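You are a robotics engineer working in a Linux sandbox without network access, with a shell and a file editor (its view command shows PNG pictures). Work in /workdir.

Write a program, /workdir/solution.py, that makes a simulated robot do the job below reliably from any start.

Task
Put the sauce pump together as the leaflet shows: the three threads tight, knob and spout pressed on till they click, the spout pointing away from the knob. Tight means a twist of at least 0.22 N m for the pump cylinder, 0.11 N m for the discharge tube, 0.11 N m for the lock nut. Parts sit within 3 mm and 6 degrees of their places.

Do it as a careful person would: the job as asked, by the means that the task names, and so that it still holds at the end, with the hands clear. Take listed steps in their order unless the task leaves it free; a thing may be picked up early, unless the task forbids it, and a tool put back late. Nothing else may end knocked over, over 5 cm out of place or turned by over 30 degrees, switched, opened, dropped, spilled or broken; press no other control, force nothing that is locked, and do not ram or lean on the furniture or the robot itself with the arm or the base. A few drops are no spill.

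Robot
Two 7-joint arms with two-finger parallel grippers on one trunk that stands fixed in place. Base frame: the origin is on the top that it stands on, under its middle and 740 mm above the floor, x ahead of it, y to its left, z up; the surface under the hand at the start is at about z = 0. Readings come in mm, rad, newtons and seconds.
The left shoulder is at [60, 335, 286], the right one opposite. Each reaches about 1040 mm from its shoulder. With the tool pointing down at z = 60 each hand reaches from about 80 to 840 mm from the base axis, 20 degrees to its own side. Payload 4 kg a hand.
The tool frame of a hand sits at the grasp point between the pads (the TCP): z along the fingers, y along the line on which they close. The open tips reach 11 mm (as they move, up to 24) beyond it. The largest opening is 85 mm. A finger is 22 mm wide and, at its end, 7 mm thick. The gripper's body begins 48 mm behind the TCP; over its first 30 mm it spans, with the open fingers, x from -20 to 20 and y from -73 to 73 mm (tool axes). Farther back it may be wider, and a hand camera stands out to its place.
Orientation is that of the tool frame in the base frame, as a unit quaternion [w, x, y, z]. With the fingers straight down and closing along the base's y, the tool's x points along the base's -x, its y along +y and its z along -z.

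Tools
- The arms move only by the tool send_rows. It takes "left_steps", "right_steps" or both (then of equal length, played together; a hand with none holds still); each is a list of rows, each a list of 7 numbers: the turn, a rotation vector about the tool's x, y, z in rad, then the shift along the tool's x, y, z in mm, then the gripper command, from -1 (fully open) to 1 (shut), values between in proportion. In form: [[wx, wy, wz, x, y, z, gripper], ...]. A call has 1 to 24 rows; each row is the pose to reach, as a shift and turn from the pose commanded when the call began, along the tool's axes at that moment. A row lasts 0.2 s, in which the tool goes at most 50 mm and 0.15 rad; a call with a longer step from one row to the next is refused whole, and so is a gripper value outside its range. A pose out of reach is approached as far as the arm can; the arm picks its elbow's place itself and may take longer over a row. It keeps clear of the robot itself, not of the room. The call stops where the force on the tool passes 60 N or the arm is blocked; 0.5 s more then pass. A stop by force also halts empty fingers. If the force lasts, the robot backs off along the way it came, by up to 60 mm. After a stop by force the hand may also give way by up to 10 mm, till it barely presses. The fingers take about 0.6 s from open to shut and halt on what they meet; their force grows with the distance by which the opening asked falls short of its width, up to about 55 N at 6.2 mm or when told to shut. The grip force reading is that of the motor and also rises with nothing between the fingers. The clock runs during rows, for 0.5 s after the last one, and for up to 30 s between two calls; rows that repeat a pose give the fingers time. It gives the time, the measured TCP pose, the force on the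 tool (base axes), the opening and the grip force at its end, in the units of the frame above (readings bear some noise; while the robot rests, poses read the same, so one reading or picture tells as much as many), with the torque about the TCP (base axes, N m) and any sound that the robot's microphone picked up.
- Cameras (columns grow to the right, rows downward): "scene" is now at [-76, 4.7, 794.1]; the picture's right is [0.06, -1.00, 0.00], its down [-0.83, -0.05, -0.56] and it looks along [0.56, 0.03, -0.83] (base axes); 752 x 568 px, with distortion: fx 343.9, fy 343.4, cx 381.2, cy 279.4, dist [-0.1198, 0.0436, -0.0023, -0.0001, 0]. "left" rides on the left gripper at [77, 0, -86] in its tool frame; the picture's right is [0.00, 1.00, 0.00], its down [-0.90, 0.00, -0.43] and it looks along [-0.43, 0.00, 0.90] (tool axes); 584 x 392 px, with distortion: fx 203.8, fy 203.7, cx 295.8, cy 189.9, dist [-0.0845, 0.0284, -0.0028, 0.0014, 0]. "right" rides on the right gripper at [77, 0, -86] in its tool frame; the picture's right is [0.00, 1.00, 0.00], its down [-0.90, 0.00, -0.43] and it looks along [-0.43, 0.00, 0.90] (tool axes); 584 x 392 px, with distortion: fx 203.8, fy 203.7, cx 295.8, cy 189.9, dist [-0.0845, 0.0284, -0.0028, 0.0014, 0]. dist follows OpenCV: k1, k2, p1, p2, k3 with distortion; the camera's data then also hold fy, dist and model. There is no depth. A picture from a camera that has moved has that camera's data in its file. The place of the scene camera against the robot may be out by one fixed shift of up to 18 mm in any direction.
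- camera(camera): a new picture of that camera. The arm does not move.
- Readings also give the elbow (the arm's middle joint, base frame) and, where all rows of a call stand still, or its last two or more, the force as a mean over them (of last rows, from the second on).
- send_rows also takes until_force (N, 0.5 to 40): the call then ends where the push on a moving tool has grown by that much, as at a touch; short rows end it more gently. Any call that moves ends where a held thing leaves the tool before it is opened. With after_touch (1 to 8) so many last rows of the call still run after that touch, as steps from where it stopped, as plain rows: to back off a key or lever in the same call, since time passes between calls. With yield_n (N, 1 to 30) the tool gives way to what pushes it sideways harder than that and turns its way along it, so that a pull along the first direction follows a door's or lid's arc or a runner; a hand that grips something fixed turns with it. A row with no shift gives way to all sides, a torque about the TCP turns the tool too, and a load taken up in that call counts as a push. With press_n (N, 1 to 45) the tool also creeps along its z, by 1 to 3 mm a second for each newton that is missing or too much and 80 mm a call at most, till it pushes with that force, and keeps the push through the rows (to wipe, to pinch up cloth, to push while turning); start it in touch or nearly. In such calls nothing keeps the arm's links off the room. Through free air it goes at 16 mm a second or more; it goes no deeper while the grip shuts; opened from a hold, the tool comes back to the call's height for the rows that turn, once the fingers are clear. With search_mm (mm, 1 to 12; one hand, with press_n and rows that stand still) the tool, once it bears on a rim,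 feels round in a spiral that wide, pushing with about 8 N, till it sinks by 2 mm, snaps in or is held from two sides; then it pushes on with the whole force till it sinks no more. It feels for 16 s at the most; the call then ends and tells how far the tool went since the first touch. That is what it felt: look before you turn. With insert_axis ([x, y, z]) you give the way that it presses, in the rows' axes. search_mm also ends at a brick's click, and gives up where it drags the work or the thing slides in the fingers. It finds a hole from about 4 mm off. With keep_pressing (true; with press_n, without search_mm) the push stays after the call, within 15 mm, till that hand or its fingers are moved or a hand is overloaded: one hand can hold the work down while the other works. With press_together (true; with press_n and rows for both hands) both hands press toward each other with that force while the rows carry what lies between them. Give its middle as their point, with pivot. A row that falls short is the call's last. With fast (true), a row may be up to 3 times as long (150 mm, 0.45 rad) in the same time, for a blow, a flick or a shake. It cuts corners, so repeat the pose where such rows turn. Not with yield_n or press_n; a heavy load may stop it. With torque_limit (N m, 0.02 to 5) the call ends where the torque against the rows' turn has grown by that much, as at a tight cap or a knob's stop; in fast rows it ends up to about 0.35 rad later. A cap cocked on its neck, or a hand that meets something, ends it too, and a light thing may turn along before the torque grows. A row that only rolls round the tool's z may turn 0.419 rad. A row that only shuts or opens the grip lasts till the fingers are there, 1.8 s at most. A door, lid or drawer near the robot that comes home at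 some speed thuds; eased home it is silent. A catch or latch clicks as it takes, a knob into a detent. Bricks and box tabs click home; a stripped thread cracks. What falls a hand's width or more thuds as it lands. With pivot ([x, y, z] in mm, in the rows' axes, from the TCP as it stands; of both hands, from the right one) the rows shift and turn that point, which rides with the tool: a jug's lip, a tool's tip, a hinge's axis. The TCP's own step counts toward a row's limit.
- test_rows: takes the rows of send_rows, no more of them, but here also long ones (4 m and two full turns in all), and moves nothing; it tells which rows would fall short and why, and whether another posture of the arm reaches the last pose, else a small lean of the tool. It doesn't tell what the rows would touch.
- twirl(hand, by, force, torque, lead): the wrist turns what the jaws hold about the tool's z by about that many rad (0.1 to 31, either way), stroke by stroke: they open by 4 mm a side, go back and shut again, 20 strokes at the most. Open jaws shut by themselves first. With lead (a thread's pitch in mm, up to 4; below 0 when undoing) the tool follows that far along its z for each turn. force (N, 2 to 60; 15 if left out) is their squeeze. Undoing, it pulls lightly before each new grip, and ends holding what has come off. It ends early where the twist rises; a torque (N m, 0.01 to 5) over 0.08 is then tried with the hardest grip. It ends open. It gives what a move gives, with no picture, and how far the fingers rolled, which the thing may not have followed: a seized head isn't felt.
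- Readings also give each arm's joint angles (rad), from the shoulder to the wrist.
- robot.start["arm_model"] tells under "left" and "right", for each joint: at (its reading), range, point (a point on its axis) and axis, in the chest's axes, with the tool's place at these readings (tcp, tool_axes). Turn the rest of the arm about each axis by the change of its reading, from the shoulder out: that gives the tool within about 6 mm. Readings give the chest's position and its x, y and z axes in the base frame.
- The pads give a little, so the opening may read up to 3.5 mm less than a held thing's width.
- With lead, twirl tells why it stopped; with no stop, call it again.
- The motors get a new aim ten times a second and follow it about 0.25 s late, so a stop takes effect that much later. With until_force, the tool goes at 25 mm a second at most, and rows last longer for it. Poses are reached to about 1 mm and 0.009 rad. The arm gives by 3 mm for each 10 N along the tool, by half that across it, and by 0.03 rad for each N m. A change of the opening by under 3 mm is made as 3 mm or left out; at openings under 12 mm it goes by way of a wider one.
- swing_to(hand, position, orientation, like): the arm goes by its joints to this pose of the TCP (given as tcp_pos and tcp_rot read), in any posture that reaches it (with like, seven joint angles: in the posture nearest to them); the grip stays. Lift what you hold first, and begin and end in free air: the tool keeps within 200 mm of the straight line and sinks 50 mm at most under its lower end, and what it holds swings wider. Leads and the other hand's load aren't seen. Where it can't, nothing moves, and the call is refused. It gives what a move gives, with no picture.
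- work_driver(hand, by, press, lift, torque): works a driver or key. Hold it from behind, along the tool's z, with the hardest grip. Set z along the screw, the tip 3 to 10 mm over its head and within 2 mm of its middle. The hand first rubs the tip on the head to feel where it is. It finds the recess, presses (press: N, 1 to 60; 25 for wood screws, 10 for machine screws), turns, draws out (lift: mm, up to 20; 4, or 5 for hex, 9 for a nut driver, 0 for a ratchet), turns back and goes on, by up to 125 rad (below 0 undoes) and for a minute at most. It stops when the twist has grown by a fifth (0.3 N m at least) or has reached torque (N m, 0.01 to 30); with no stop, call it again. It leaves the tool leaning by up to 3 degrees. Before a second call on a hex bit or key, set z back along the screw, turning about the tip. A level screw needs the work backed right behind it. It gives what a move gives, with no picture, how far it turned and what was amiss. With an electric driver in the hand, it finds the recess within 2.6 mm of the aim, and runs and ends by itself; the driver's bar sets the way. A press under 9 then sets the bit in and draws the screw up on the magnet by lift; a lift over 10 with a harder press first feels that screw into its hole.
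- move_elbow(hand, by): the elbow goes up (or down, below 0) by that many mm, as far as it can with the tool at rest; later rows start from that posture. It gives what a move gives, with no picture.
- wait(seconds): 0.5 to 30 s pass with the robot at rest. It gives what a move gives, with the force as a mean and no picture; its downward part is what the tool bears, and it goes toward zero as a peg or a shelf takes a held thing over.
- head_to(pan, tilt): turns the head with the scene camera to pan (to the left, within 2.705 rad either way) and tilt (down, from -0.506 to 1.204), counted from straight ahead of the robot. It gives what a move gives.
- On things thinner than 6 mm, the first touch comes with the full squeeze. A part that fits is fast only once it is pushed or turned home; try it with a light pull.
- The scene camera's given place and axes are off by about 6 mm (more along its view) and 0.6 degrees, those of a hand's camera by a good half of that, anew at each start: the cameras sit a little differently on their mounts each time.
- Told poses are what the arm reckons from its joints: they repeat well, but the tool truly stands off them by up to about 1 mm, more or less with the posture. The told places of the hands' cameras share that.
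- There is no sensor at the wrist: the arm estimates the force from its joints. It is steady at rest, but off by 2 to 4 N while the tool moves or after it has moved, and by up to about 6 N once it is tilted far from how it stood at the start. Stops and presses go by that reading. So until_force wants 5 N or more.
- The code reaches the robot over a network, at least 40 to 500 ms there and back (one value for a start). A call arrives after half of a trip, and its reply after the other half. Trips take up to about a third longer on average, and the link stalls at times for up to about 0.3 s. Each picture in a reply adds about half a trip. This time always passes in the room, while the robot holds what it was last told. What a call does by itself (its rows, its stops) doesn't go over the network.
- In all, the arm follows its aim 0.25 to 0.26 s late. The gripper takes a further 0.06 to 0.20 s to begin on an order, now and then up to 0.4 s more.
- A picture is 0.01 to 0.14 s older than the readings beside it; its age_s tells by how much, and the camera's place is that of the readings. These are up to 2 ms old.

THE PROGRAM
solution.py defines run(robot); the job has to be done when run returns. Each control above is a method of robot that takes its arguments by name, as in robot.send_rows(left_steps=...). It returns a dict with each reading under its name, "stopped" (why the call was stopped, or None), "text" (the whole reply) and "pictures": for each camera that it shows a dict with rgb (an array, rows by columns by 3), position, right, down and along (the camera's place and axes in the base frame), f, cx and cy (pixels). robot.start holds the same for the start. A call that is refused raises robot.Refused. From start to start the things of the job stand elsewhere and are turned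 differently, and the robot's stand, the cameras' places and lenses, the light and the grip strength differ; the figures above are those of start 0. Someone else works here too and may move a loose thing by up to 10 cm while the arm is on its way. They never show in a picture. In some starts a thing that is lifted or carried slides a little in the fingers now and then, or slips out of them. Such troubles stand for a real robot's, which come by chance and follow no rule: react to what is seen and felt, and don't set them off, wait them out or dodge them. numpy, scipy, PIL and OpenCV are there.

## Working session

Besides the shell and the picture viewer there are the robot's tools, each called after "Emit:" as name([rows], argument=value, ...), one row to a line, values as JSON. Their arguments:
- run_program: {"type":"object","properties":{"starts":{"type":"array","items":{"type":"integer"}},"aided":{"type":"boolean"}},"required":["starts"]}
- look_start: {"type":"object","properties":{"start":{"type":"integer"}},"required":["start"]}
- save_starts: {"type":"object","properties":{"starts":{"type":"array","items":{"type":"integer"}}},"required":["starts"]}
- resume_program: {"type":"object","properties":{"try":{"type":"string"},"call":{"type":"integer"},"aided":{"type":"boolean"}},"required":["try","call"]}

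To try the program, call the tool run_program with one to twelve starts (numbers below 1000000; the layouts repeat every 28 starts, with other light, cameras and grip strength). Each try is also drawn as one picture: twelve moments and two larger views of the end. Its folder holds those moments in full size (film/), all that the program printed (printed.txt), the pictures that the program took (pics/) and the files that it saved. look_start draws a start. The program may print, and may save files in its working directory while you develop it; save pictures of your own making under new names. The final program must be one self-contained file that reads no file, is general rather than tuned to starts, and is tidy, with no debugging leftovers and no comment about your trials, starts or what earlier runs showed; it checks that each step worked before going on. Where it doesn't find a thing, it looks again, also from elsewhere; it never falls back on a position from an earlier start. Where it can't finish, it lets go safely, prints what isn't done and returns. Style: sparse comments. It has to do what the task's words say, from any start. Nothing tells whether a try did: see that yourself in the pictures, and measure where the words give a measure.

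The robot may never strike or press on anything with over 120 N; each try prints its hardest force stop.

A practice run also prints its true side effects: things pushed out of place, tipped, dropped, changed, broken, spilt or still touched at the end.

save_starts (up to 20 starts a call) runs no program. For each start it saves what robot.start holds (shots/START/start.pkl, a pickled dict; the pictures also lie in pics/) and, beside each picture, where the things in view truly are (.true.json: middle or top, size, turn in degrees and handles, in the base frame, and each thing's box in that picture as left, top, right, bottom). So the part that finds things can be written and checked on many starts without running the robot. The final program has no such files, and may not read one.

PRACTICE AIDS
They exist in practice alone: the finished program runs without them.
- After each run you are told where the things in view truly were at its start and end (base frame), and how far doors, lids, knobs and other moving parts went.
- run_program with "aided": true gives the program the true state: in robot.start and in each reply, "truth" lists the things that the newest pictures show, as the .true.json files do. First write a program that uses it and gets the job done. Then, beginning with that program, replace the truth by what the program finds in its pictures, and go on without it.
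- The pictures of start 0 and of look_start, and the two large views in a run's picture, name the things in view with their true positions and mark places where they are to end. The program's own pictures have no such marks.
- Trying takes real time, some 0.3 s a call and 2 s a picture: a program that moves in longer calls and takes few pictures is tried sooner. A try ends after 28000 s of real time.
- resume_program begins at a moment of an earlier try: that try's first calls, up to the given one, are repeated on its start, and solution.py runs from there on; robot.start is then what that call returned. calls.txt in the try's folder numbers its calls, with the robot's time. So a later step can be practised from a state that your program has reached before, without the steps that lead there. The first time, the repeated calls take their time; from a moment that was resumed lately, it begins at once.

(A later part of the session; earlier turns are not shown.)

View /workdir/v/a.png

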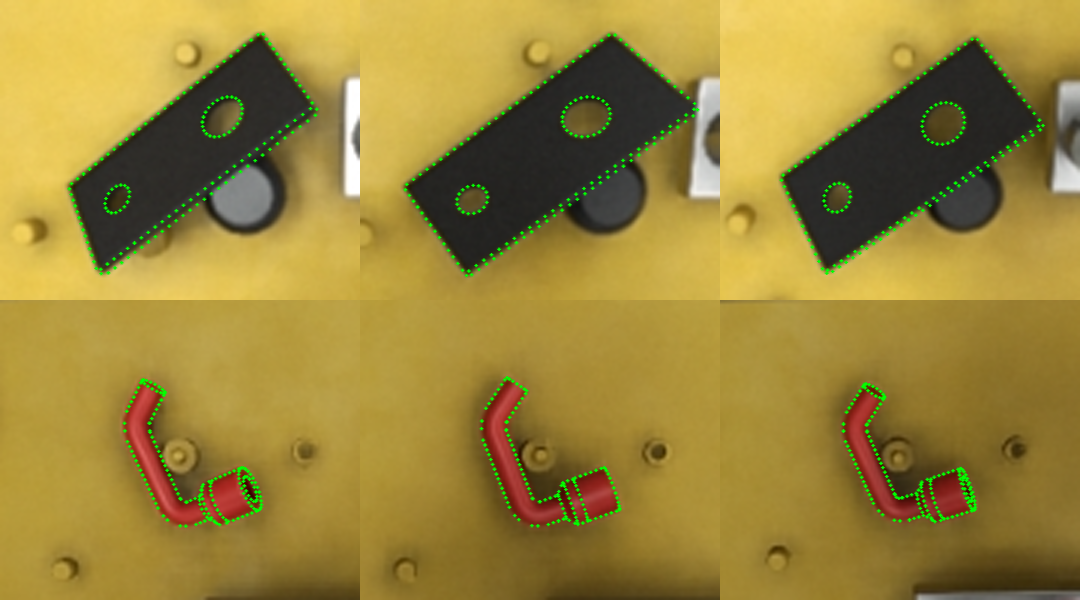

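```bash
cd /workdir && wc -l src/*.py && cat off.py && cat src/g_parts.py
```

```text
    78 src/a_base.py
    77 src/b_kin.py
   109 src/c_collide.py
   252 src/d_arm.py
   118 src/e_shapes.py
   247 src/f_vision.py
   214 src/g_parts.py
   240 src/h_search.py
   257 src/i_bench.py
   315 src/j_handling.py
   580 src/k_steps.py
  2487 total
"""offline access to checkpoints and saved views"""
import lib,sys,pickle,glob
from dv import *
sys.modules['solmod']=lib
np.set_printoptions(suppress=True,precision=2,linewidth=200)
def ck(run,c,cls=None):
    d,_,_=pickle.load(open(glob.glob(f'runs/*{run}/ck_{c}.pkl')[-1],'rb')); cls=cls or getattr(lib,'Assembler',Handler)
    s=cls.__new__(cls); s.handled=set(); s.doubted=[]; s.unsure=[]; s.__dict__.update(d); s.moved=set(s.moved)
    for a in s.arms.values(): a.rig=s
    s.plate=s.parts['bridge plate']
    for p in kit(): s.parts[p.name].__dict__.update({k:v for k,v in p.__dict__.items() if k not in('T','seat')})
    return s
def vw(s,run,c):
    d=pickle.load(open(glob.glob(f'runs/*{run}/vw/{c}.pkl')[-1],'rb')); v=View.__new__(View); v.__dict__.update(d); v.rgb=cv2.imdecode(d['png'],1); v.arm=s.arms[d['hand']]; v.hand=[b.moved(inverse(v.tool)) for b in v.blinds[:12]]; return v
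BOARD_TOP, BODY_TOP, BOSS_TOP = 12.0, 26.0, 38.0
BOARD_MIDDLE, BOARD_HALF = np.array([0.0, -45.0]), np.array([290.0, 140.0])
BIG_PORT, SMALL_PORT = -24.0, 38.0
SPINS = np.arange(16) * np.pi / 8
PEGS = [(250, -50, 3, 21), (125, -50, 5.2, 21), (210, 30, 5.2, 27), (150, 35, 9.2, 23), (-200, -120, 3, 21),
        (-195, -50, 4.6, 25), (0, -105, 6.5, 15), (-60, -105, 7.5, 15), (-240, 35, 20, 22), (-130, -105, 16, 25),
        (60, -105, 4, 25), (-258.3, -120, 4, 25), (-258.3, -55, 4, 25), (165, -135, 18, 20), (245, -135, 18, 20)]


def ring(bore, radius, height):
    return lathe((bore, 0), (radius, 0), (radius, height), (bore, height))


BOARD = block((*BOARD_MIDDLE, BOARD_TOP / 2), (*BOARD_HALF, BOARD_TOP / 2), 12)
BODY = (block((0, 0, 18.8), (56.1, 27.1, 6.8))
        + lathe((15.3, BODY_TOP), (15.3, BOSS_TOP), (9.5, BOSS_TOP)).moved(pose((BIG_PORT, 0, 0)))
        + lathe((10.3, BODY_TOP), (10.3, BOSS_TOP), (8, BOSS_TOP)).moved(pose((SMALL_PORT, 0, 0))))
LEAFLET = (block((0, 0, 148.5), (210, 1.5, 148.5), 15).moved(pose((0, -95, 1), rot(-0.47 * EX)))
           + block((0, 0, 1), (210, 96, 1), 15))


def grasp(centre, width, depth, pitch=0.0, side=1, azimuth=0.0):
    """The tool in a part's frame: leaning by pitch from the part's top, the tips `depth` past the centre."""
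    z = -np.cos(pitch) * UP - np.sin(pitch) * heading(azimuth)
    y = side * heading(azimuth + np.pi / 2)
    return pose(centre + z * (depth - finger_reach(width)), np.column_stack([np.cross(y, z), y, z]))


class Part:
    """A part of the pump. Its frame stands on the middle of its lower end, as it is mounted.

    grips: height, radius and tip depths of each place that the fingers can take; the first one serves to mount it.
    tilts: the angles of its axis at which it can rest. leans: those of the hand when it is mounted.
    usual: how well it matches a picture of itself. marked: which of its solids bear the colour.
    """

    pace = 0.5

    def __init__(self, name, shape, colour, grips, tilts=(0,), leans=(0,), home=None, squeeze=7.0, layer="tones",
                 usual=0.6, marked=slice(None)):
        self.name, self.shape, self.colour, self.grips = name, shape, colour, grips
        self.tilts, self.leans, self.home = np.radians(tilts), np.radians(leans), home and pose(home)
        self.squeeze, self.layer, self.usual, self.marked = squeeze, layer, usual, marked
        self.round, self.spins, self.T, self.seat, self.origin = bool(grips), SPINS, None, None, None
        self.plain, self.sided = self.round and len(shape.solids) == 1 and not home, False
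        self.skin = skin(shape.solids)
        self.middle = (self.skin.min(axis=0) + self.skin.max(axis=0)) / 2
        self.size = np.linalg.norm(self.skin - self.middle, axis=1).max()
        self.height = self.skin[:, 2].max()

    @cached_property
    def core(self):
        """Points just under its coloured surface."""
        sizes = [(s.T, s.half + s.margin) for s in self.shape.solids[self.marked]]
        return thinned(skin([Solid(T, np.maximum(half - 3, 0.45 * half)) for T, half in sizes]), 24)

    @property
    def centre(self):
        return apply(self.T, self.middle)

    def solids(self, T=None):
        return [s.moved(self.T if T is None else T) for s in self.shape.solids]

    def grasps(self, mounting):
        """Each way to hold it: the tool's pose in its frame, the width held and a cost."""
        pitches = self.leans if mounting else np.radians(np.arange(0, 181, 15))
        asides = (0,) if self.size > 25 else (0, 6, -6) if mounting else (0, 6, -6, 8.5, -8.5)
        return [(grasp(z * UP, 2 * radius, depth, pitch, side) @ pose(aside * EX), 2 * radius,
                 0.5 * k + 0.4 * j + 2.5 * (depth < 1.5) + 2.0 * pitch * mounting + 0.25 * abs(aside))
                for k, (z, radius, depths) in enumerate(self.grips[:1] if mounting else self.grips)
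                for j, depth in enumerate(depths) for pitch in pitches for side in (1, -1)
                for aside in (asides if pitch or not mounting or len(self.tilts) == 1 else (0,))]

    def rests(self):
        return [rot(EY * tilt) for tilt in self.tilts]

    def layings(self):
        """Ways to put it down, the best first: rests and headings. A squat part rights itself from a lean."""
        if not self.round:
            return [(self.rests()[:2], SPINS[::2])]
        lean = 0.6 * np.arctan2(self.skin[self.skin[:, 2] < 1, 0].max(), self.middle[2])
        lying = [rest for rest in self.rests() if abs(rest[2, 2]) < 0.4]
        return ([(self.rests()[:1], [0.0])] + [([rot(EY * min(lean, 0.7))], SPINS[::2])] * int(lean > 0.45)
                + [([rest], SPINS[::2]) for rest in lying[:1]])

    def end_over_end(self, T):
        return T @ pose(UP * self.height, rot(EX * np.pi))

    def same_poses(self, T):
        """The pose, and the opposite one if nothing is known to tell the ends apart."""
        return [T, self.end_over_end(T)] if self.plain and not self.sided and abs(T[2, 2]) < 0.9 else [T]


class Ball(Part):
    def __init__(self, name, radius, colour):
        super().__init__(name, ball(radius), colour, [(radius, radius, (4.0, 2.0))], leans=(0, 20, 40), squeeze=3.0)
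        self.shape.solids = [Solid(pose(UP * radius), (0, 0), radius)]
        self.middle, self.size, self.height, self.plain = UP * radius, radius, 2 * radius, False
        self.skin = self.middle + radius * np.vstack([np.eye(3), -np.eye(3)])


class Seal(Part):
    """A soft ring. To be mounted it is pinched across, very lightly and best by its flats; the squeezes are tried in turn.
    Where it leans on something, it is taken by its wall and laid flat."""

    pace, WALL = 0.25, 8.7

    def __init__(self):
        super().__init__("seal", ring(16.8, 22.5, 5), "red", [(2.5, 22.5, (9, 1.3))], (0, 40), home=(-130, -105, 20), squeeze=3.0)
        self.home, self.spins = self.home @ roll(np.radians(15)), np.radians(np.arange(0, 360, 30))
        self.on_peg, self.off_peg = deque((1.6, 1.9, 1.3, 2.2, 1.0)), deque(np.arange(0.1, 2.3, 0.35))

    def grasps(self, mounting):
        last_resort = 6.0 if not mounting else 0.0 if abs(self.T[2, 2]) > 0.98 else np.inf
        pinches = [(grip, width, cost + last_resort) for grip, width, cost in super().grasps(True)]
        walls = [(grasp(np.array([0, 17.5 * side, 2.5]), self.WALL, depth, pitch), self.WALL, abs(pitch) + 0.3 * (4 - depth))
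                 for side in (1, -1) for depth in (4, 1.3) for pitch in (0, 0.25, -0.25, 0.5, -0.5)]
        return pinches if mounting else walls + pinches


class Plate(Part):
    ASKEW = (0.0, 0.13, -0.13, 0.26, -0.26, 0.4, -0.4)

    def __init__(self):
        shape = block((0, 0, 2.5), (60, 28, 2.5))
        for u, radius in ((BIG_PORT, 10.3), (SMALL_PORT, 7.1)):
            shape += hole((u, 0, 5), radius)
        super().__init__("bridge plate", shape, "black", [], home=(205, -135, 21), squeeze=12.0)

    def grasps(self, mounting):
        """To be mounted it is held square. Where it leans on something, it can be taken askew and laid flat."""
        if mounting:
            return [(grasp(np.array([u, 0, 2.5]), 56, depth, pitch, side), 56.0,
                     0.1 * abs(u - 20) + 0.2 * (7 - depth) + 2 * abs(pitch))
                    for u in (20, 30) for depth in (7, 1.3) for pitch in (0, 0.3, -0.3) for side in (1, -1)]
        widths = 56 * np.cos(self.ASKEW) + 5 * np.sin(np.abs(self.ASKEW))
        return [(pose((u, 0, 2.5), rot(-askew * EX)) @ grasp(np.zeros(3), width, depth + 28 * np.sin(abs(askew)), pitch, side),
                 width, 0.02 * abs(u) + 1.3 - depth + 6 * abs(askew) + 2 * abs(pitch))
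                for askew, width in zip(self.ASKEW, widths) for u in (0, 20, -20, 40, -40) for depth in (1.3, 0.4)
                for pitch in (0, 0.2, -0.2) for side in (1, -1)]

    def layings(self):
        return [([rot(askew * EX) for askew in self.ASKEW], SPINS[::4])]


class Spout(Part):
    def __init__(self):
        shape = lathe((6.4, 0), (10.8, 0), (10.8, 15.3), (10.8, 20.2), (6.3, 24.3)) + pipe(
            [(0, 0, 24.3), (0, 0, 34.5), (2.3, 0, 39.8), (7.5, 0, 42), (45, 0, 42.6), (51.6, 0, 39.7), (62, 0, 24.8)], 5.9)
        super().__init__("spout", shape, "red", [])

    def grasps(self, mounting):
        ways = [(grasp(10 * UP, 21.6, depth, pitch, side, azimuth) @ pose(aside * EX), 21.6,
                 1.5 * abs(pitch - 0.8) + 0.1 * (9 - depth) + 0.15 * abs(aside))
                for depth in (9, 6, 4) for pitch in np.radians((30, 40, 50, 60, 70, 80, 90))
                for azimuth in (np.pi / 2, -np.pi / 2) for side in (1, -1) for aside in (0, 5, -5)]
        if mounting:
            return ways
        return ways + [(pose((x, 0, 42.3), rot(EY * np.pi / 2)) @ grasp(np.zeros(3), 11.8, depth, pitch, side, azimuth + lean),
                        11.8, 0.5 + 0.03 * abs(x - 26) + 0.2 * (6 - depth) + abs(lean))
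                       for x in (26, 18, 36) for depth in (6, 3, 1) for pitch in np.radians((65, 78, 90, 102, 115))
                       for side in (1, -1) for azimuth in (np.pi / 2, -np.pi / 2) for lean in (0, 0.25, -0.25)]

    def rests(self):
        return [rot(EX * np.radians(tilt)) for tilt in (102, -102, 80, -80)]


def thinned(items, count):
    return items[np.random.default_rng(0).permutation(len(items))[:count]]


def skin(solids):
    """Points spread over the outside of the solids."""
    points = []
    for s in solids:
        spans = [np.linspace(-h, h, 2 + int(h / 6)) for h in s.half]
        if len(spans) == 2:
            angles = np.linspace(0, 2 * np.pi, 4 * (2 + int(s.half[0] / 10)), endpoint=False)
            local = [s.half[0] * heading(a) + z * UP for a in angles for z in spans[1]]
        else:
            local = lattice(*spans, 0)[:, :3]
        points.append(apply(s.T, local))
    return np.vstack(points)


def kit():
    """The parts in the leaflet's order."""
    cylinder = lathe((16.5, 0), (19.6, 0), (19.6, 2.4), (20.7, 2.4), (20.7, 15.4), (20.3, 15.4), (20.3, 84.6), (16.5, 84.6))
    tube = lathe((11.3, 0), (14.6, 0), (14.6, 17.5), (7.5, 24), (7.5, 74.5), (11.7, 74.5), (11.7, 90.5), (5.7, 90.5),
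                 (5.7, 135), (3.7, 135))
    plunger = lathe((0, 0), (16.1, 0), (16.1, 14.5), (3.9, 14.5), (3.9, 167.3), (3.0, 168.5), (0, 168.5))
    bush = lathe((4.2, 0), (9.2, 0), (9.2, 5.2), (14, 5.2), (14, 15), (4.2, 15))
    knob = lathe((4.5, 0), (10.5, 0), (10.5, 12), (18.9, 15.2), (18.9, 24.3), (13.1, 31.2), (0, 31.2))
    collars = [Part(f"{which} collar", ring(4.4, 11.3, 10), "blue", [(5, 11.3, (4, 2))], (0, 90), (0, 15, 30),
                    home=(-258.3, v, 17), squeeze=4.0) for which, v in (("first", -55), ("second", -120))]
    return [
        Part("body", BODY, "steel", [], usual=0.5, marked=slice(1)),
        Ball("white ball", 8.0, "white"),
        Ball("blue ball", 6.5, "blue"),
        Seal(),
        Part("cylinder", cylinder, "steel", [(68, 20.3, (10, 14)), (50, 20.3, (12, 8))], (0, 90, 180), squeeze=12.0),
        Part("discharge tube", tube, "steel", [(82.5, 11.7, (7.5, 5)), (60, 7.5, (8, 5)), (112, 5.7, (7, 4))], (0, 92.3, 84),
             squeeze=12.0, usual=0.42),
        Part("plunger", plunger, "white", [(150, 3.9, (10,)), (60, 3.9, (7, 4)), (90, 3.9, (6, 3)), (30, 3.9, (7, 4)),
                                           (7.2, 16.1, (6, 3))], (0, 94.5), usual=0.4, marked=slice(1)),
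        Plate(),
        Part("lock nut", ring(6.9, 13.6, 12), "brass", [(6, 13.6, (3.5, 2))], (0, 45, 90), squeeze=12.0),
        Part("guide bush", bush, "white", [(10.1, 14, (4, 2, 1))], (0, 45, 90, 135, 180), (25, 32), squeeze=4.0),
        *collars,
        Part("spring", ring(7, 9, 50), "wire", [(36, 9, (7, 4)), (25, 9, (7, 4)), (14, 9, (7, 4))], (0, 90), squeeze=3.0,
             layer="grain", usual=0.38),
        Part("washer", ring(4.6, 11.9, 5), "red", [(2.5, 11.9, (5, 1.3))], leans=(0, 15, 30), home=(60, -105, 21), squeeze=4.0),
        Part("knob", knob, "black", [(20, 18.9, (6, 4, 9)), (6, 10.5, (4,))], (0, 55, 70, 90, 180), usual=0.65),
        Spout()]
```

```bash
cd /workdir && cat src/j_handling.py
```

```text
SLACK, LIFT = 12.0, 30.0
DEPTH_TRUST = 0.3  # a single camera tells distance poorly


class Handler(Bench):
    """Picks parts up, turns them the right way up and puts them down."""

    def chances(self, arm, part, T, ways):
        """For the part at T, per way of holding it: the cost and the part's pose, spun about its axis if it is round."""
        top = np.arctan2(T[2, 1], T[2, 0]) if abs(T[2, 2]) < 0.98 else 0.0
        spins = np.array([T @ roll(top + a) for a in part.spins] if part.round else [T])
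        tools = spins[None] @ np.array([way[0] for way in ways])[:, None]
        costs = np.where((tools[..., 2, 2] < 0.03) & (np.abs(tools[..., 2, 1]) < 0.75), 0.0, np.inf)
        costs += 1.5 * np.abs(tools[..., 2, 1]) + 0.8 * (1 + tools[..., 2, 2]) ** 2
        things, widths = self.things(part), np.array([way[1] for way in ways])
        own = [] if isinstance(part, Seal) else part.solids(T)
        for width in set(widths):
            shut, wide = hand_spheres(width), hand_spheres(min(FULLY_OPEN, width + SLACK))
            for spheres, back, up, solids, least in (
                    (shut, 0, 0, self.surfaces(), 1.0), (HAND_BODY, 0, 0, self.surfaces(), 5.0),
                    (shut, 0, 0, own, -0.6), (shut, 0, 0, things, 1.0),
                    (wide, 0, 0, self.surfaces(), 1.0), (wide, 0, 0, things, 1.0), (wide, 25, 0, things + own, 2.0),
                    (wide, 50, 0, things + own, 3.0), (shut, 0, 15, things, 1.5), (shut, 0, LIFT, things, 3.0)):
                live = np.isfinite(costs) & (widths == width)[:, None]
                room = clearance(carried(spheres, pose(up * UP) @ tools[live] @ pose((0, 0, -back))), solids, 8.0)
                costs[live] += np.where(room < least, np.inf, 0.2 * (8 - room) * (solids is things))
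        live = np.isfinite(costs)
        costs[live] += np.maximum(*(arm.effort(tools[live] @ pose((0, 0, -back)), self.solids(part)) for back in (0, 50)))
        return costs.min(axis=1), spins[costs.argmin(axis=1)]

    def plan(self, part, ways, places):
        """The cheapest arm, way, pose of the part now and pose at one of the (pose, cost) places; None if there is none."""
        best = (np.inf, None)
        for arm, now in [(arm, T) for arm in self.arms.values() for T in part.same_poses(part.T)]:
            first, starts = self.chances(arm, part, now, ways)
            first += [way[2] + 2.0 * self.failures.get((part.name, arm.name, way[0].tobytes()), 0) for way in ways]
            first += 0.5 * (gap(arm.T, PARKING[arm.name])[0] < 30)
            for T, extra in places:
                usable = np.flatnonzero(first + extra < best[0])
                if len(usable):
                    second, ends = self.chances(arm, part, T, [ways[k] for k in usable])
                    total = first[usable] + second + extra
                    k = total.argmin()
                    if total[k] < best[0]:
                        best = (total[k], (arm, ways[usable[k]], starts[usable[k]], ends[k]))
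        return best

    def free_spots(self, part, count=3):
        """Places on the board with the most room round them."""
        grid = np.array([(u, v, BOARD_TOP) for u in range(-240, 241, 12) for v in range(-150, 61, 12)], float)
        points = apply(self.board, grid)
        room = np.full(len(grid), 75.0)
        for solid in self.things(part):
            tall = max(solid.T[2, 3] + solid.half[-1] - 40, 0)
            room = np.minimum(room, solid.distance(points + 3 * UP) - min(0.25 * tall, 30))
        worth, spots = room - 0.04 * np.abs(grid[:, 0] - 40) + 0.05 * grid[:, 1], []
        for _ in range(count):
            k = worth.argmax()
            spots.append((points[k], (75 - room[k]) / 30))
            worth[np.linalg.norm(points - points[k], axis=1) < 70] = -np.inf
        return spots

    def put_down_places(self, part, rests, turns):
        """Poses at free spots. Where the fingers need it, a part that can't topple may be let go 4 mm over the board."""
        places = [(resting(part, rot(UP * turn) @ rest, spot + 4 * UP * (part.height * abs(rest[2, 2]) < 40)), cost)
                  for spot, cost in self.free_spots(part) for rest in rests for turn in turns]
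        room = clearance(carried(np.pad(part.skin, ((0, 0), (0, 1))), np.array([T for T, _ in places])), self.things(part))
        return [place for place, space in zip(places, room) if space > 6]

    def next_move(self, part, seat):
        """How to take the part: to its seat if that can be done well, else to a spot where it rests better."""
        direct = self.plan(part, part.grasps(True), [(seat, 0.0)])
        if direct[0] < 7.0:
            return direct[1], True
        ways = part.grasps(False)
        for rests, turns in part.layings():
            places = self.put_down_places(part, rests, turns)
            if not part.round or abs(rests[0][2, 2]) < 0.4:
                places = [(T, cost + self.cost_after(part, self.fallen(part, T), seat)) for T, cost in places]
            cost, plan = self.plan(part, ways, places)
            if plan and (direct[1] is None or (cost < direct[0] + 4 and part.name not in self.moved)):
                return plan, False
        if direct[1] is None:
            self.mistaken += [(part, part.centre)] * int(hover(part, part.T, self.board) > 10)  # it may be a reflection
            raise Trouble(f"no hand can take the {part.name}")
        return direct[1], True

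    def cost_after(self, part, T, seat):
        """What the next move would cost with the part put down at T."""
        before, part.T = part.T, T
        if part.round:
            cost = self.plan(part, part.grasps(False), self.put_down_places(part, part.rests()[:1], [0.0])[:1])[0]
        else:
            cost = self.plan(part, part.grasps(True), [(seat, 0.0)])[0]
        part.T = before
        return cost

    def fallen(self, part, T):
        """How the part comes to rest when it is let go at T, just over the board."""
        axes = axes_from(UP, T[:3, 0]) if T[2, 2] > 0.7 else T[:3, :3]
        return resting(part, axes, np.r_[apply(T, part.middle)[:2], self.board[2, 3] + BOARD_TOP])

    def levelled(self, part):
        """The part's pose, set level on what bears it if it plainly stands there."""
        if part.T[2, 2] < 0.95:
            return part.T
        T = pose(axes=axes_from(UP, part.T[:3, 0]))
        T = shifted(T, part.centre - apply(T, part.middle))
        at_home = part.home is not None and norm(T[:3, 3] - (self.board @ part.home)[:3, 3]) < 4
        space = T[2, 3] - (self.board @ part.home)[2, 3] if at_home else hover(part, T, self.board)
        foot = apply(inverse(self.board) @ T, part.skin[part.skin[:, 2] < 1])
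        borne = (np.abs(foot[:, :2] - BOARD_MIDDLE) < BOARD_HALF).all(axis=1).mean()
        plain = part.T[2, 2] > 0.995 or (part.size < 25 and borne in (0, 1))
        return shifted(T, -space * UP) if plain and abs(space) < 2.5 else part.T

    def examine(self, part, views):
        """Measures a loose part in close views. Tells whether all is still much as it was thought to be."""
        before, others = part.T, self.things(part)
        found = settle_on(part, before, views, others, 3.0, self.board)
        if (part.size < 25 and part.home is None) or found[1] < 0.7:
            found = try_rests(part, found, views, others, self.board)
        if found[1] < 0.8:
            found = polish(part, found, views, others, 12, self.board)
        if part.name == "cylinder":
            flipped = settle_on(part, part.end_over_end(found[0]), views, others, 3.0, self.board)[0]
            if band_contrast(part, flipped, views, others) > band_contrast(part, found[0], views, others) + 0.06:
                found = flipped, found[1]
        gone, centre = self.recheck(views, part), part.centre
        part.T = settle_on(part, found[0], views, others, 1.0, self.board)[0] if found[1] > ALIKE - 0.13 else None
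        if part.T is None:
            self.mistaken.append((part, centre))
            gone.append(centre)
        for point in gone[-1:]:
            self.search_around(views, point)
        self.locate(part, centre)
        part.T = self.levelled(part)
        if part.plain and part.T[:3, 2] @ before[:3, 2] < -0.5:
            part.T = part.end_over_end(part.T)
        if part.round:
            part.T = part.T @ pose(axes=axes_from(UP, part.T[:3, :3].T @ before[:3, 0]))
        far, turned = gap(before @ pose(part.middle), part.T @ pose(part.middle))
        return not gone and far < 5 and turned < 0.15

    def take(self, arm, part, way):
        """Grips the part and lifts it. Tells whether it did, or found things changed first."""
        grip, width, _ = way
        self.make_way(arm)
        arm.grip(FULLY_OPEN if width > 40 else 70.0)
        tool = part.T @ grip
        if arm.q[5] < 0:  # a wrist that is bent the other way is best righted while the hand is empty
            arm.swing(tool, self.solids(), 0)
        views = self.study(arm, tool @ pose((0, 0, -50)), part.centre, [tool, shifted(tool, LIFT * UP)])
        if not views:
            raise Trouble(f"the {arm.name} hand can't get at the {part.name}")
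        if not self.examine(part, views):
            return False
        before = part.T
        self.close_on(arm, part, way)
        arm.move(shifted(arm.aim, LIFT * UP), shift=8.0)
        self.check_grip(arm)
        if arm.pinching and not self.shows_held(arm, [arm.picture()]):
            self.let_go(arm)
            part.T = before
        return arm.part is part

    def shows_held(self, arm, views):
        self.measure_held(arm, views)
        return tint(arm.part, arm.held, [views[-1].in_hand()], ()) > 0.45

    def sunk(self, tools, width):
        """How far the tool must be raised at each pose for the hand to clear the board and the table."""
        return np.maximum(0.0, 1.2 - clearance(carried(hand_spheres(width), tools), self.surfaces()))

    def off_ground(self, tool, width):
        return shifted(tool, UP * self.sunk(tool[None], width)[0])

    def pinch_lightly(self, arm, seal, width):
        """Shuts on the seal, and anew a little wider till the motor feels next to nothing."""
        squeezes = seal.on_peg if seal.T[2, 3] > self.board[2, 3] + BOARD_TOP + 4 else seal.off_peg
        opening = width - squeezes[0]
        squeezes.rotate(-1)
        arm.grip(opening)
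        for _ in range(7):
            if arm.squeeze < 1.0:
                return
            opening += 0.25 + 0.06 * min(arm.squeeze, 8.0)
            arm.grip(width + 7)
            arm.grip(opening)

    def close_on(self, arm, part, way):
        grip, width, _ = way
        tool = self.off_ground(part.T @ grip, width)
        arm.opening = min(FULLY_OPEN, width + SLACK)
        arm.travel(tool @ pose((0, 0, -45)), self.solids(), [tool, shifted(tool, LIFT * UP)])
        if arm.move(tool, shift=8.0, until_force=12.0):
            arm.move(tool @ pose((0, 0, -50)))
            raise Trouble(f"the fingers met something at the {part.name}")
        arm.settle(tool, 0.6, 2)
        if isinstance(part, Seal) and width > part.WALL:
            self.pinch_lightly(arm, part, width)
        else:
            arm.grip(max(0.0, width - part.squeeze))
        held = inverse(arm.T) @ part.T
        held[1, 3] -= apply(held @ grip, UP * (finger_reach(width) - 5))[1]
        arm.part, arm.held, arm.gripped, arm.touched = part, held, arm.width, False
        part.origin, part.T = part.T, None
        self.handled.add(part.name)
        self.released.discard(part.name)
        if not -5.0 < arm.width - width < 2.5 or (arm.squeeze < 5.0 and not arm.pinching):
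            self.let_go(arm)
            raise Trouble(f"the fingers missed the {part.name}")

    def check_grip(self, arm):
        if arm.width < arm.gripped - 1.5 or (arm.squeeze < 2.5 and not arm.pinching):
            raise Dropped(f"the {arm.part.name} slipped from the fingers")

    def let_go(self, arm):
        """Opens the hand and draws it back."""
        part = arm.part
        part.T, arm.part = arm.T @ arm.held, None
        arm.grip(min(FULLY_OPEN, arm.gripped + SLACK + 2))
        arm.aim = arm.T
        arm.move(arm.aim @ pose((0, 0, -50)), shift=15.0)

    def measure_held(self, arm, views):
        """Finds how the part sits between the fingers. It may have slid downward or swung round."""
        part, views = arm.part, [view.in_hand() for view in views]
        pivot = apply(inverse(arm.held), (0, 0, finger_reach(arm.width) - 7))
        down = axes_from(-arm.T[2, :3] * (1, 0, 1))
        turns = np.array([0.01, 0.03, 0.01]) * (not isinstance(part, Ball))
        spin = freedom(0, (0, 0, 0.04 * isinstance(part, Spout)), arm.held[:3, :3])
        free = np.hstack([freedom((0.9, 0.9, 0.15), axes=down), freedom(0, turns), spin])
        T, support = fit(part.shape, arm.held, views, free, pivot=pivot, layer=part.layer)
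        deeper = (T[:3, 3] - arm.held[:3, 3]) @ down[:, 0]
        found = (shifted(T, -(1 - DEPTH_TRUST) * deeper * down[:, 0]), support)
        for slid in (3.0, 8.0):
            free = np.hstack([freedom((0.25, 0.8, 3.0), axes=down), freedom(0, turns * (1, 2, 1))])
            T, support = fit(part.shape, shifted(arm.held, slid * down[:, 2]), views, free, pivot=pivot, layer=part.layer)
            if support > found[1] + 0.04 and (apply(T, part.middle) - apply(arm.held, part.middle)) @ down[:, 2] > 1.5:
                found, arm.touched = (T, support), False
        for swing in (0.25, -0.25, 0.5, -0.5) if found[1] < 0.7 * part.usual and turns.any() else ():
            start = motion(np.r_[0, 0, 0, swing * EY], apply(arm.held, pivot)) @ arm.held
            free = np.hstack([freedom((1.0, 0.8, 2.0), axes=down), freedom(0, turns * (1, 3, 1))])
            T, support = fit(part.shape, start, views, free, pivot=pivot, layer=part.layer)
            if support > found[1] + 0.12:
                found = (T, support)
        arm.held = found[0]
        return found[1]

    def tool_for(self, arm, T):
        """The tool's pose that brings the held part to T; a round part may be spun about its axis."""
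        return T @ inverse(arm.held)

    def put_down(self, arm, T):
        part, tool = arm.part, self.tool_for(arm, T)
        arm.travel(shifted(tool, LIFT * UP), self.solids(), [tool, tool @ pose((0, 0, -50))])
        self.check_grip(arm)
        self.measure_held(arm, [arm.picture()])
        tool = self.off_ground(self.tool_for(arm, shifted(T, -(hover(part, T, self.board) + 0.3) * UP)), arm.gripped)
        arm.move(shifted(tool, 6 * UP), shift=10.0)
        arm.move(arm.aimed_at(tool), shift=1.6, until_force=8.0)
        self.let_go(arm)
        part.T = self.fallen(part, T)
        self.moved.add(part.name)

    def fetch(self, part, seat):
        """Gets the part into a hand that can mount it. Gives the arm, and the seat's pose spun to suit that hand."""
        for _ in range(8):
            self.locate(part)
            (arm, way, part.T, end), final = self.next_move(part, seat)
            key = (part.name, arm.name, way[0].tobytes())
            self.failures[key] = self.failures.get(key, 0) + 1
            taken = self.take(arm, part, way)
            self.failures[key] -= 0.7  # a grip that is needed again and again gives way to others
            if taken and final:
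                return arm, end
            if taken:
                self.put_down(arm, end)
        raise Trouble(f"the {part.name} could not be brought into the hand")

    def set_aside(self, arm):
        """Puts the held part down at a free spot that the arm can get to, or else back where it was."""
        part = arm.part
        now = (arm.T @ arm.held)[:3, :3]
        rests = [axes_from(rest[:, 2], now[:, 0]) if part.round and abs(rest[2, 2]) > 0.99 else rest
                 for rest in part.rests() if not 0.09 < abs(rest[2, 2]) < 0.99 or not part.round]
        places = [(T @ roll(spin), cost) for T, cost in self.put_down_places(part, rests, SPINS[::2])
                  for spin in (SPINS[::4] if part.round and abs(T[2, 2]) < 0.99 else (0,))]
        tools = np.array([self.tool_for(arm, T) for T, _ in places])
        costs = arm.effort(tools, self.solids()) + [cost + gap(arm.T, T)[1] for (_, cost), T in zip(places, tools)]
        opening = min(FULLY_OPEN, arm.gripped + SLACK + 2)
        fall = self.sunk(tools, opening)
        costs += np.where(fall < 8, fall, np.inf)
        costs[clearance(carried(hand_spheres(opening), tools), self.things()) < 1] = np.inf
        choices = [places[k][0] for k in np.argsort(costs)[:10] if np.isfinite(costs[k])]
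        choices += [part.origin] * int(hover(part, part.origin, self.board) < 3)
        if not choices:
            raise Trouble(f"there is no room to put the {part.name} down")

        def reachable(T):
            tool = self.tool_for(arm, T)
            return arm.route(shifted(tool, LIFT * UP), self.solids(), [tool, tool @ pose((0, 0, -50))], 3.0)

        self.put_down(arm, next(filter(reachable, choices), choices[0]))

    def lower(self, arm):
        """Takes the held part straight down till it meets something, and lets go there."""
        low = shifted(arm.T, -UP * hover(arm.part, arm.T @ arm.held, self.board))
        arm.move(self.off_ground(low, arm.gripped), shift=5.0, until_force=8.0)
        self.let_go(arm)

    def look_again(self, part):
        """Finds a loose part anew, from above."""
        near, part.T = part.centre * (1, 1, 0), None
        self.locate(part, near)
```

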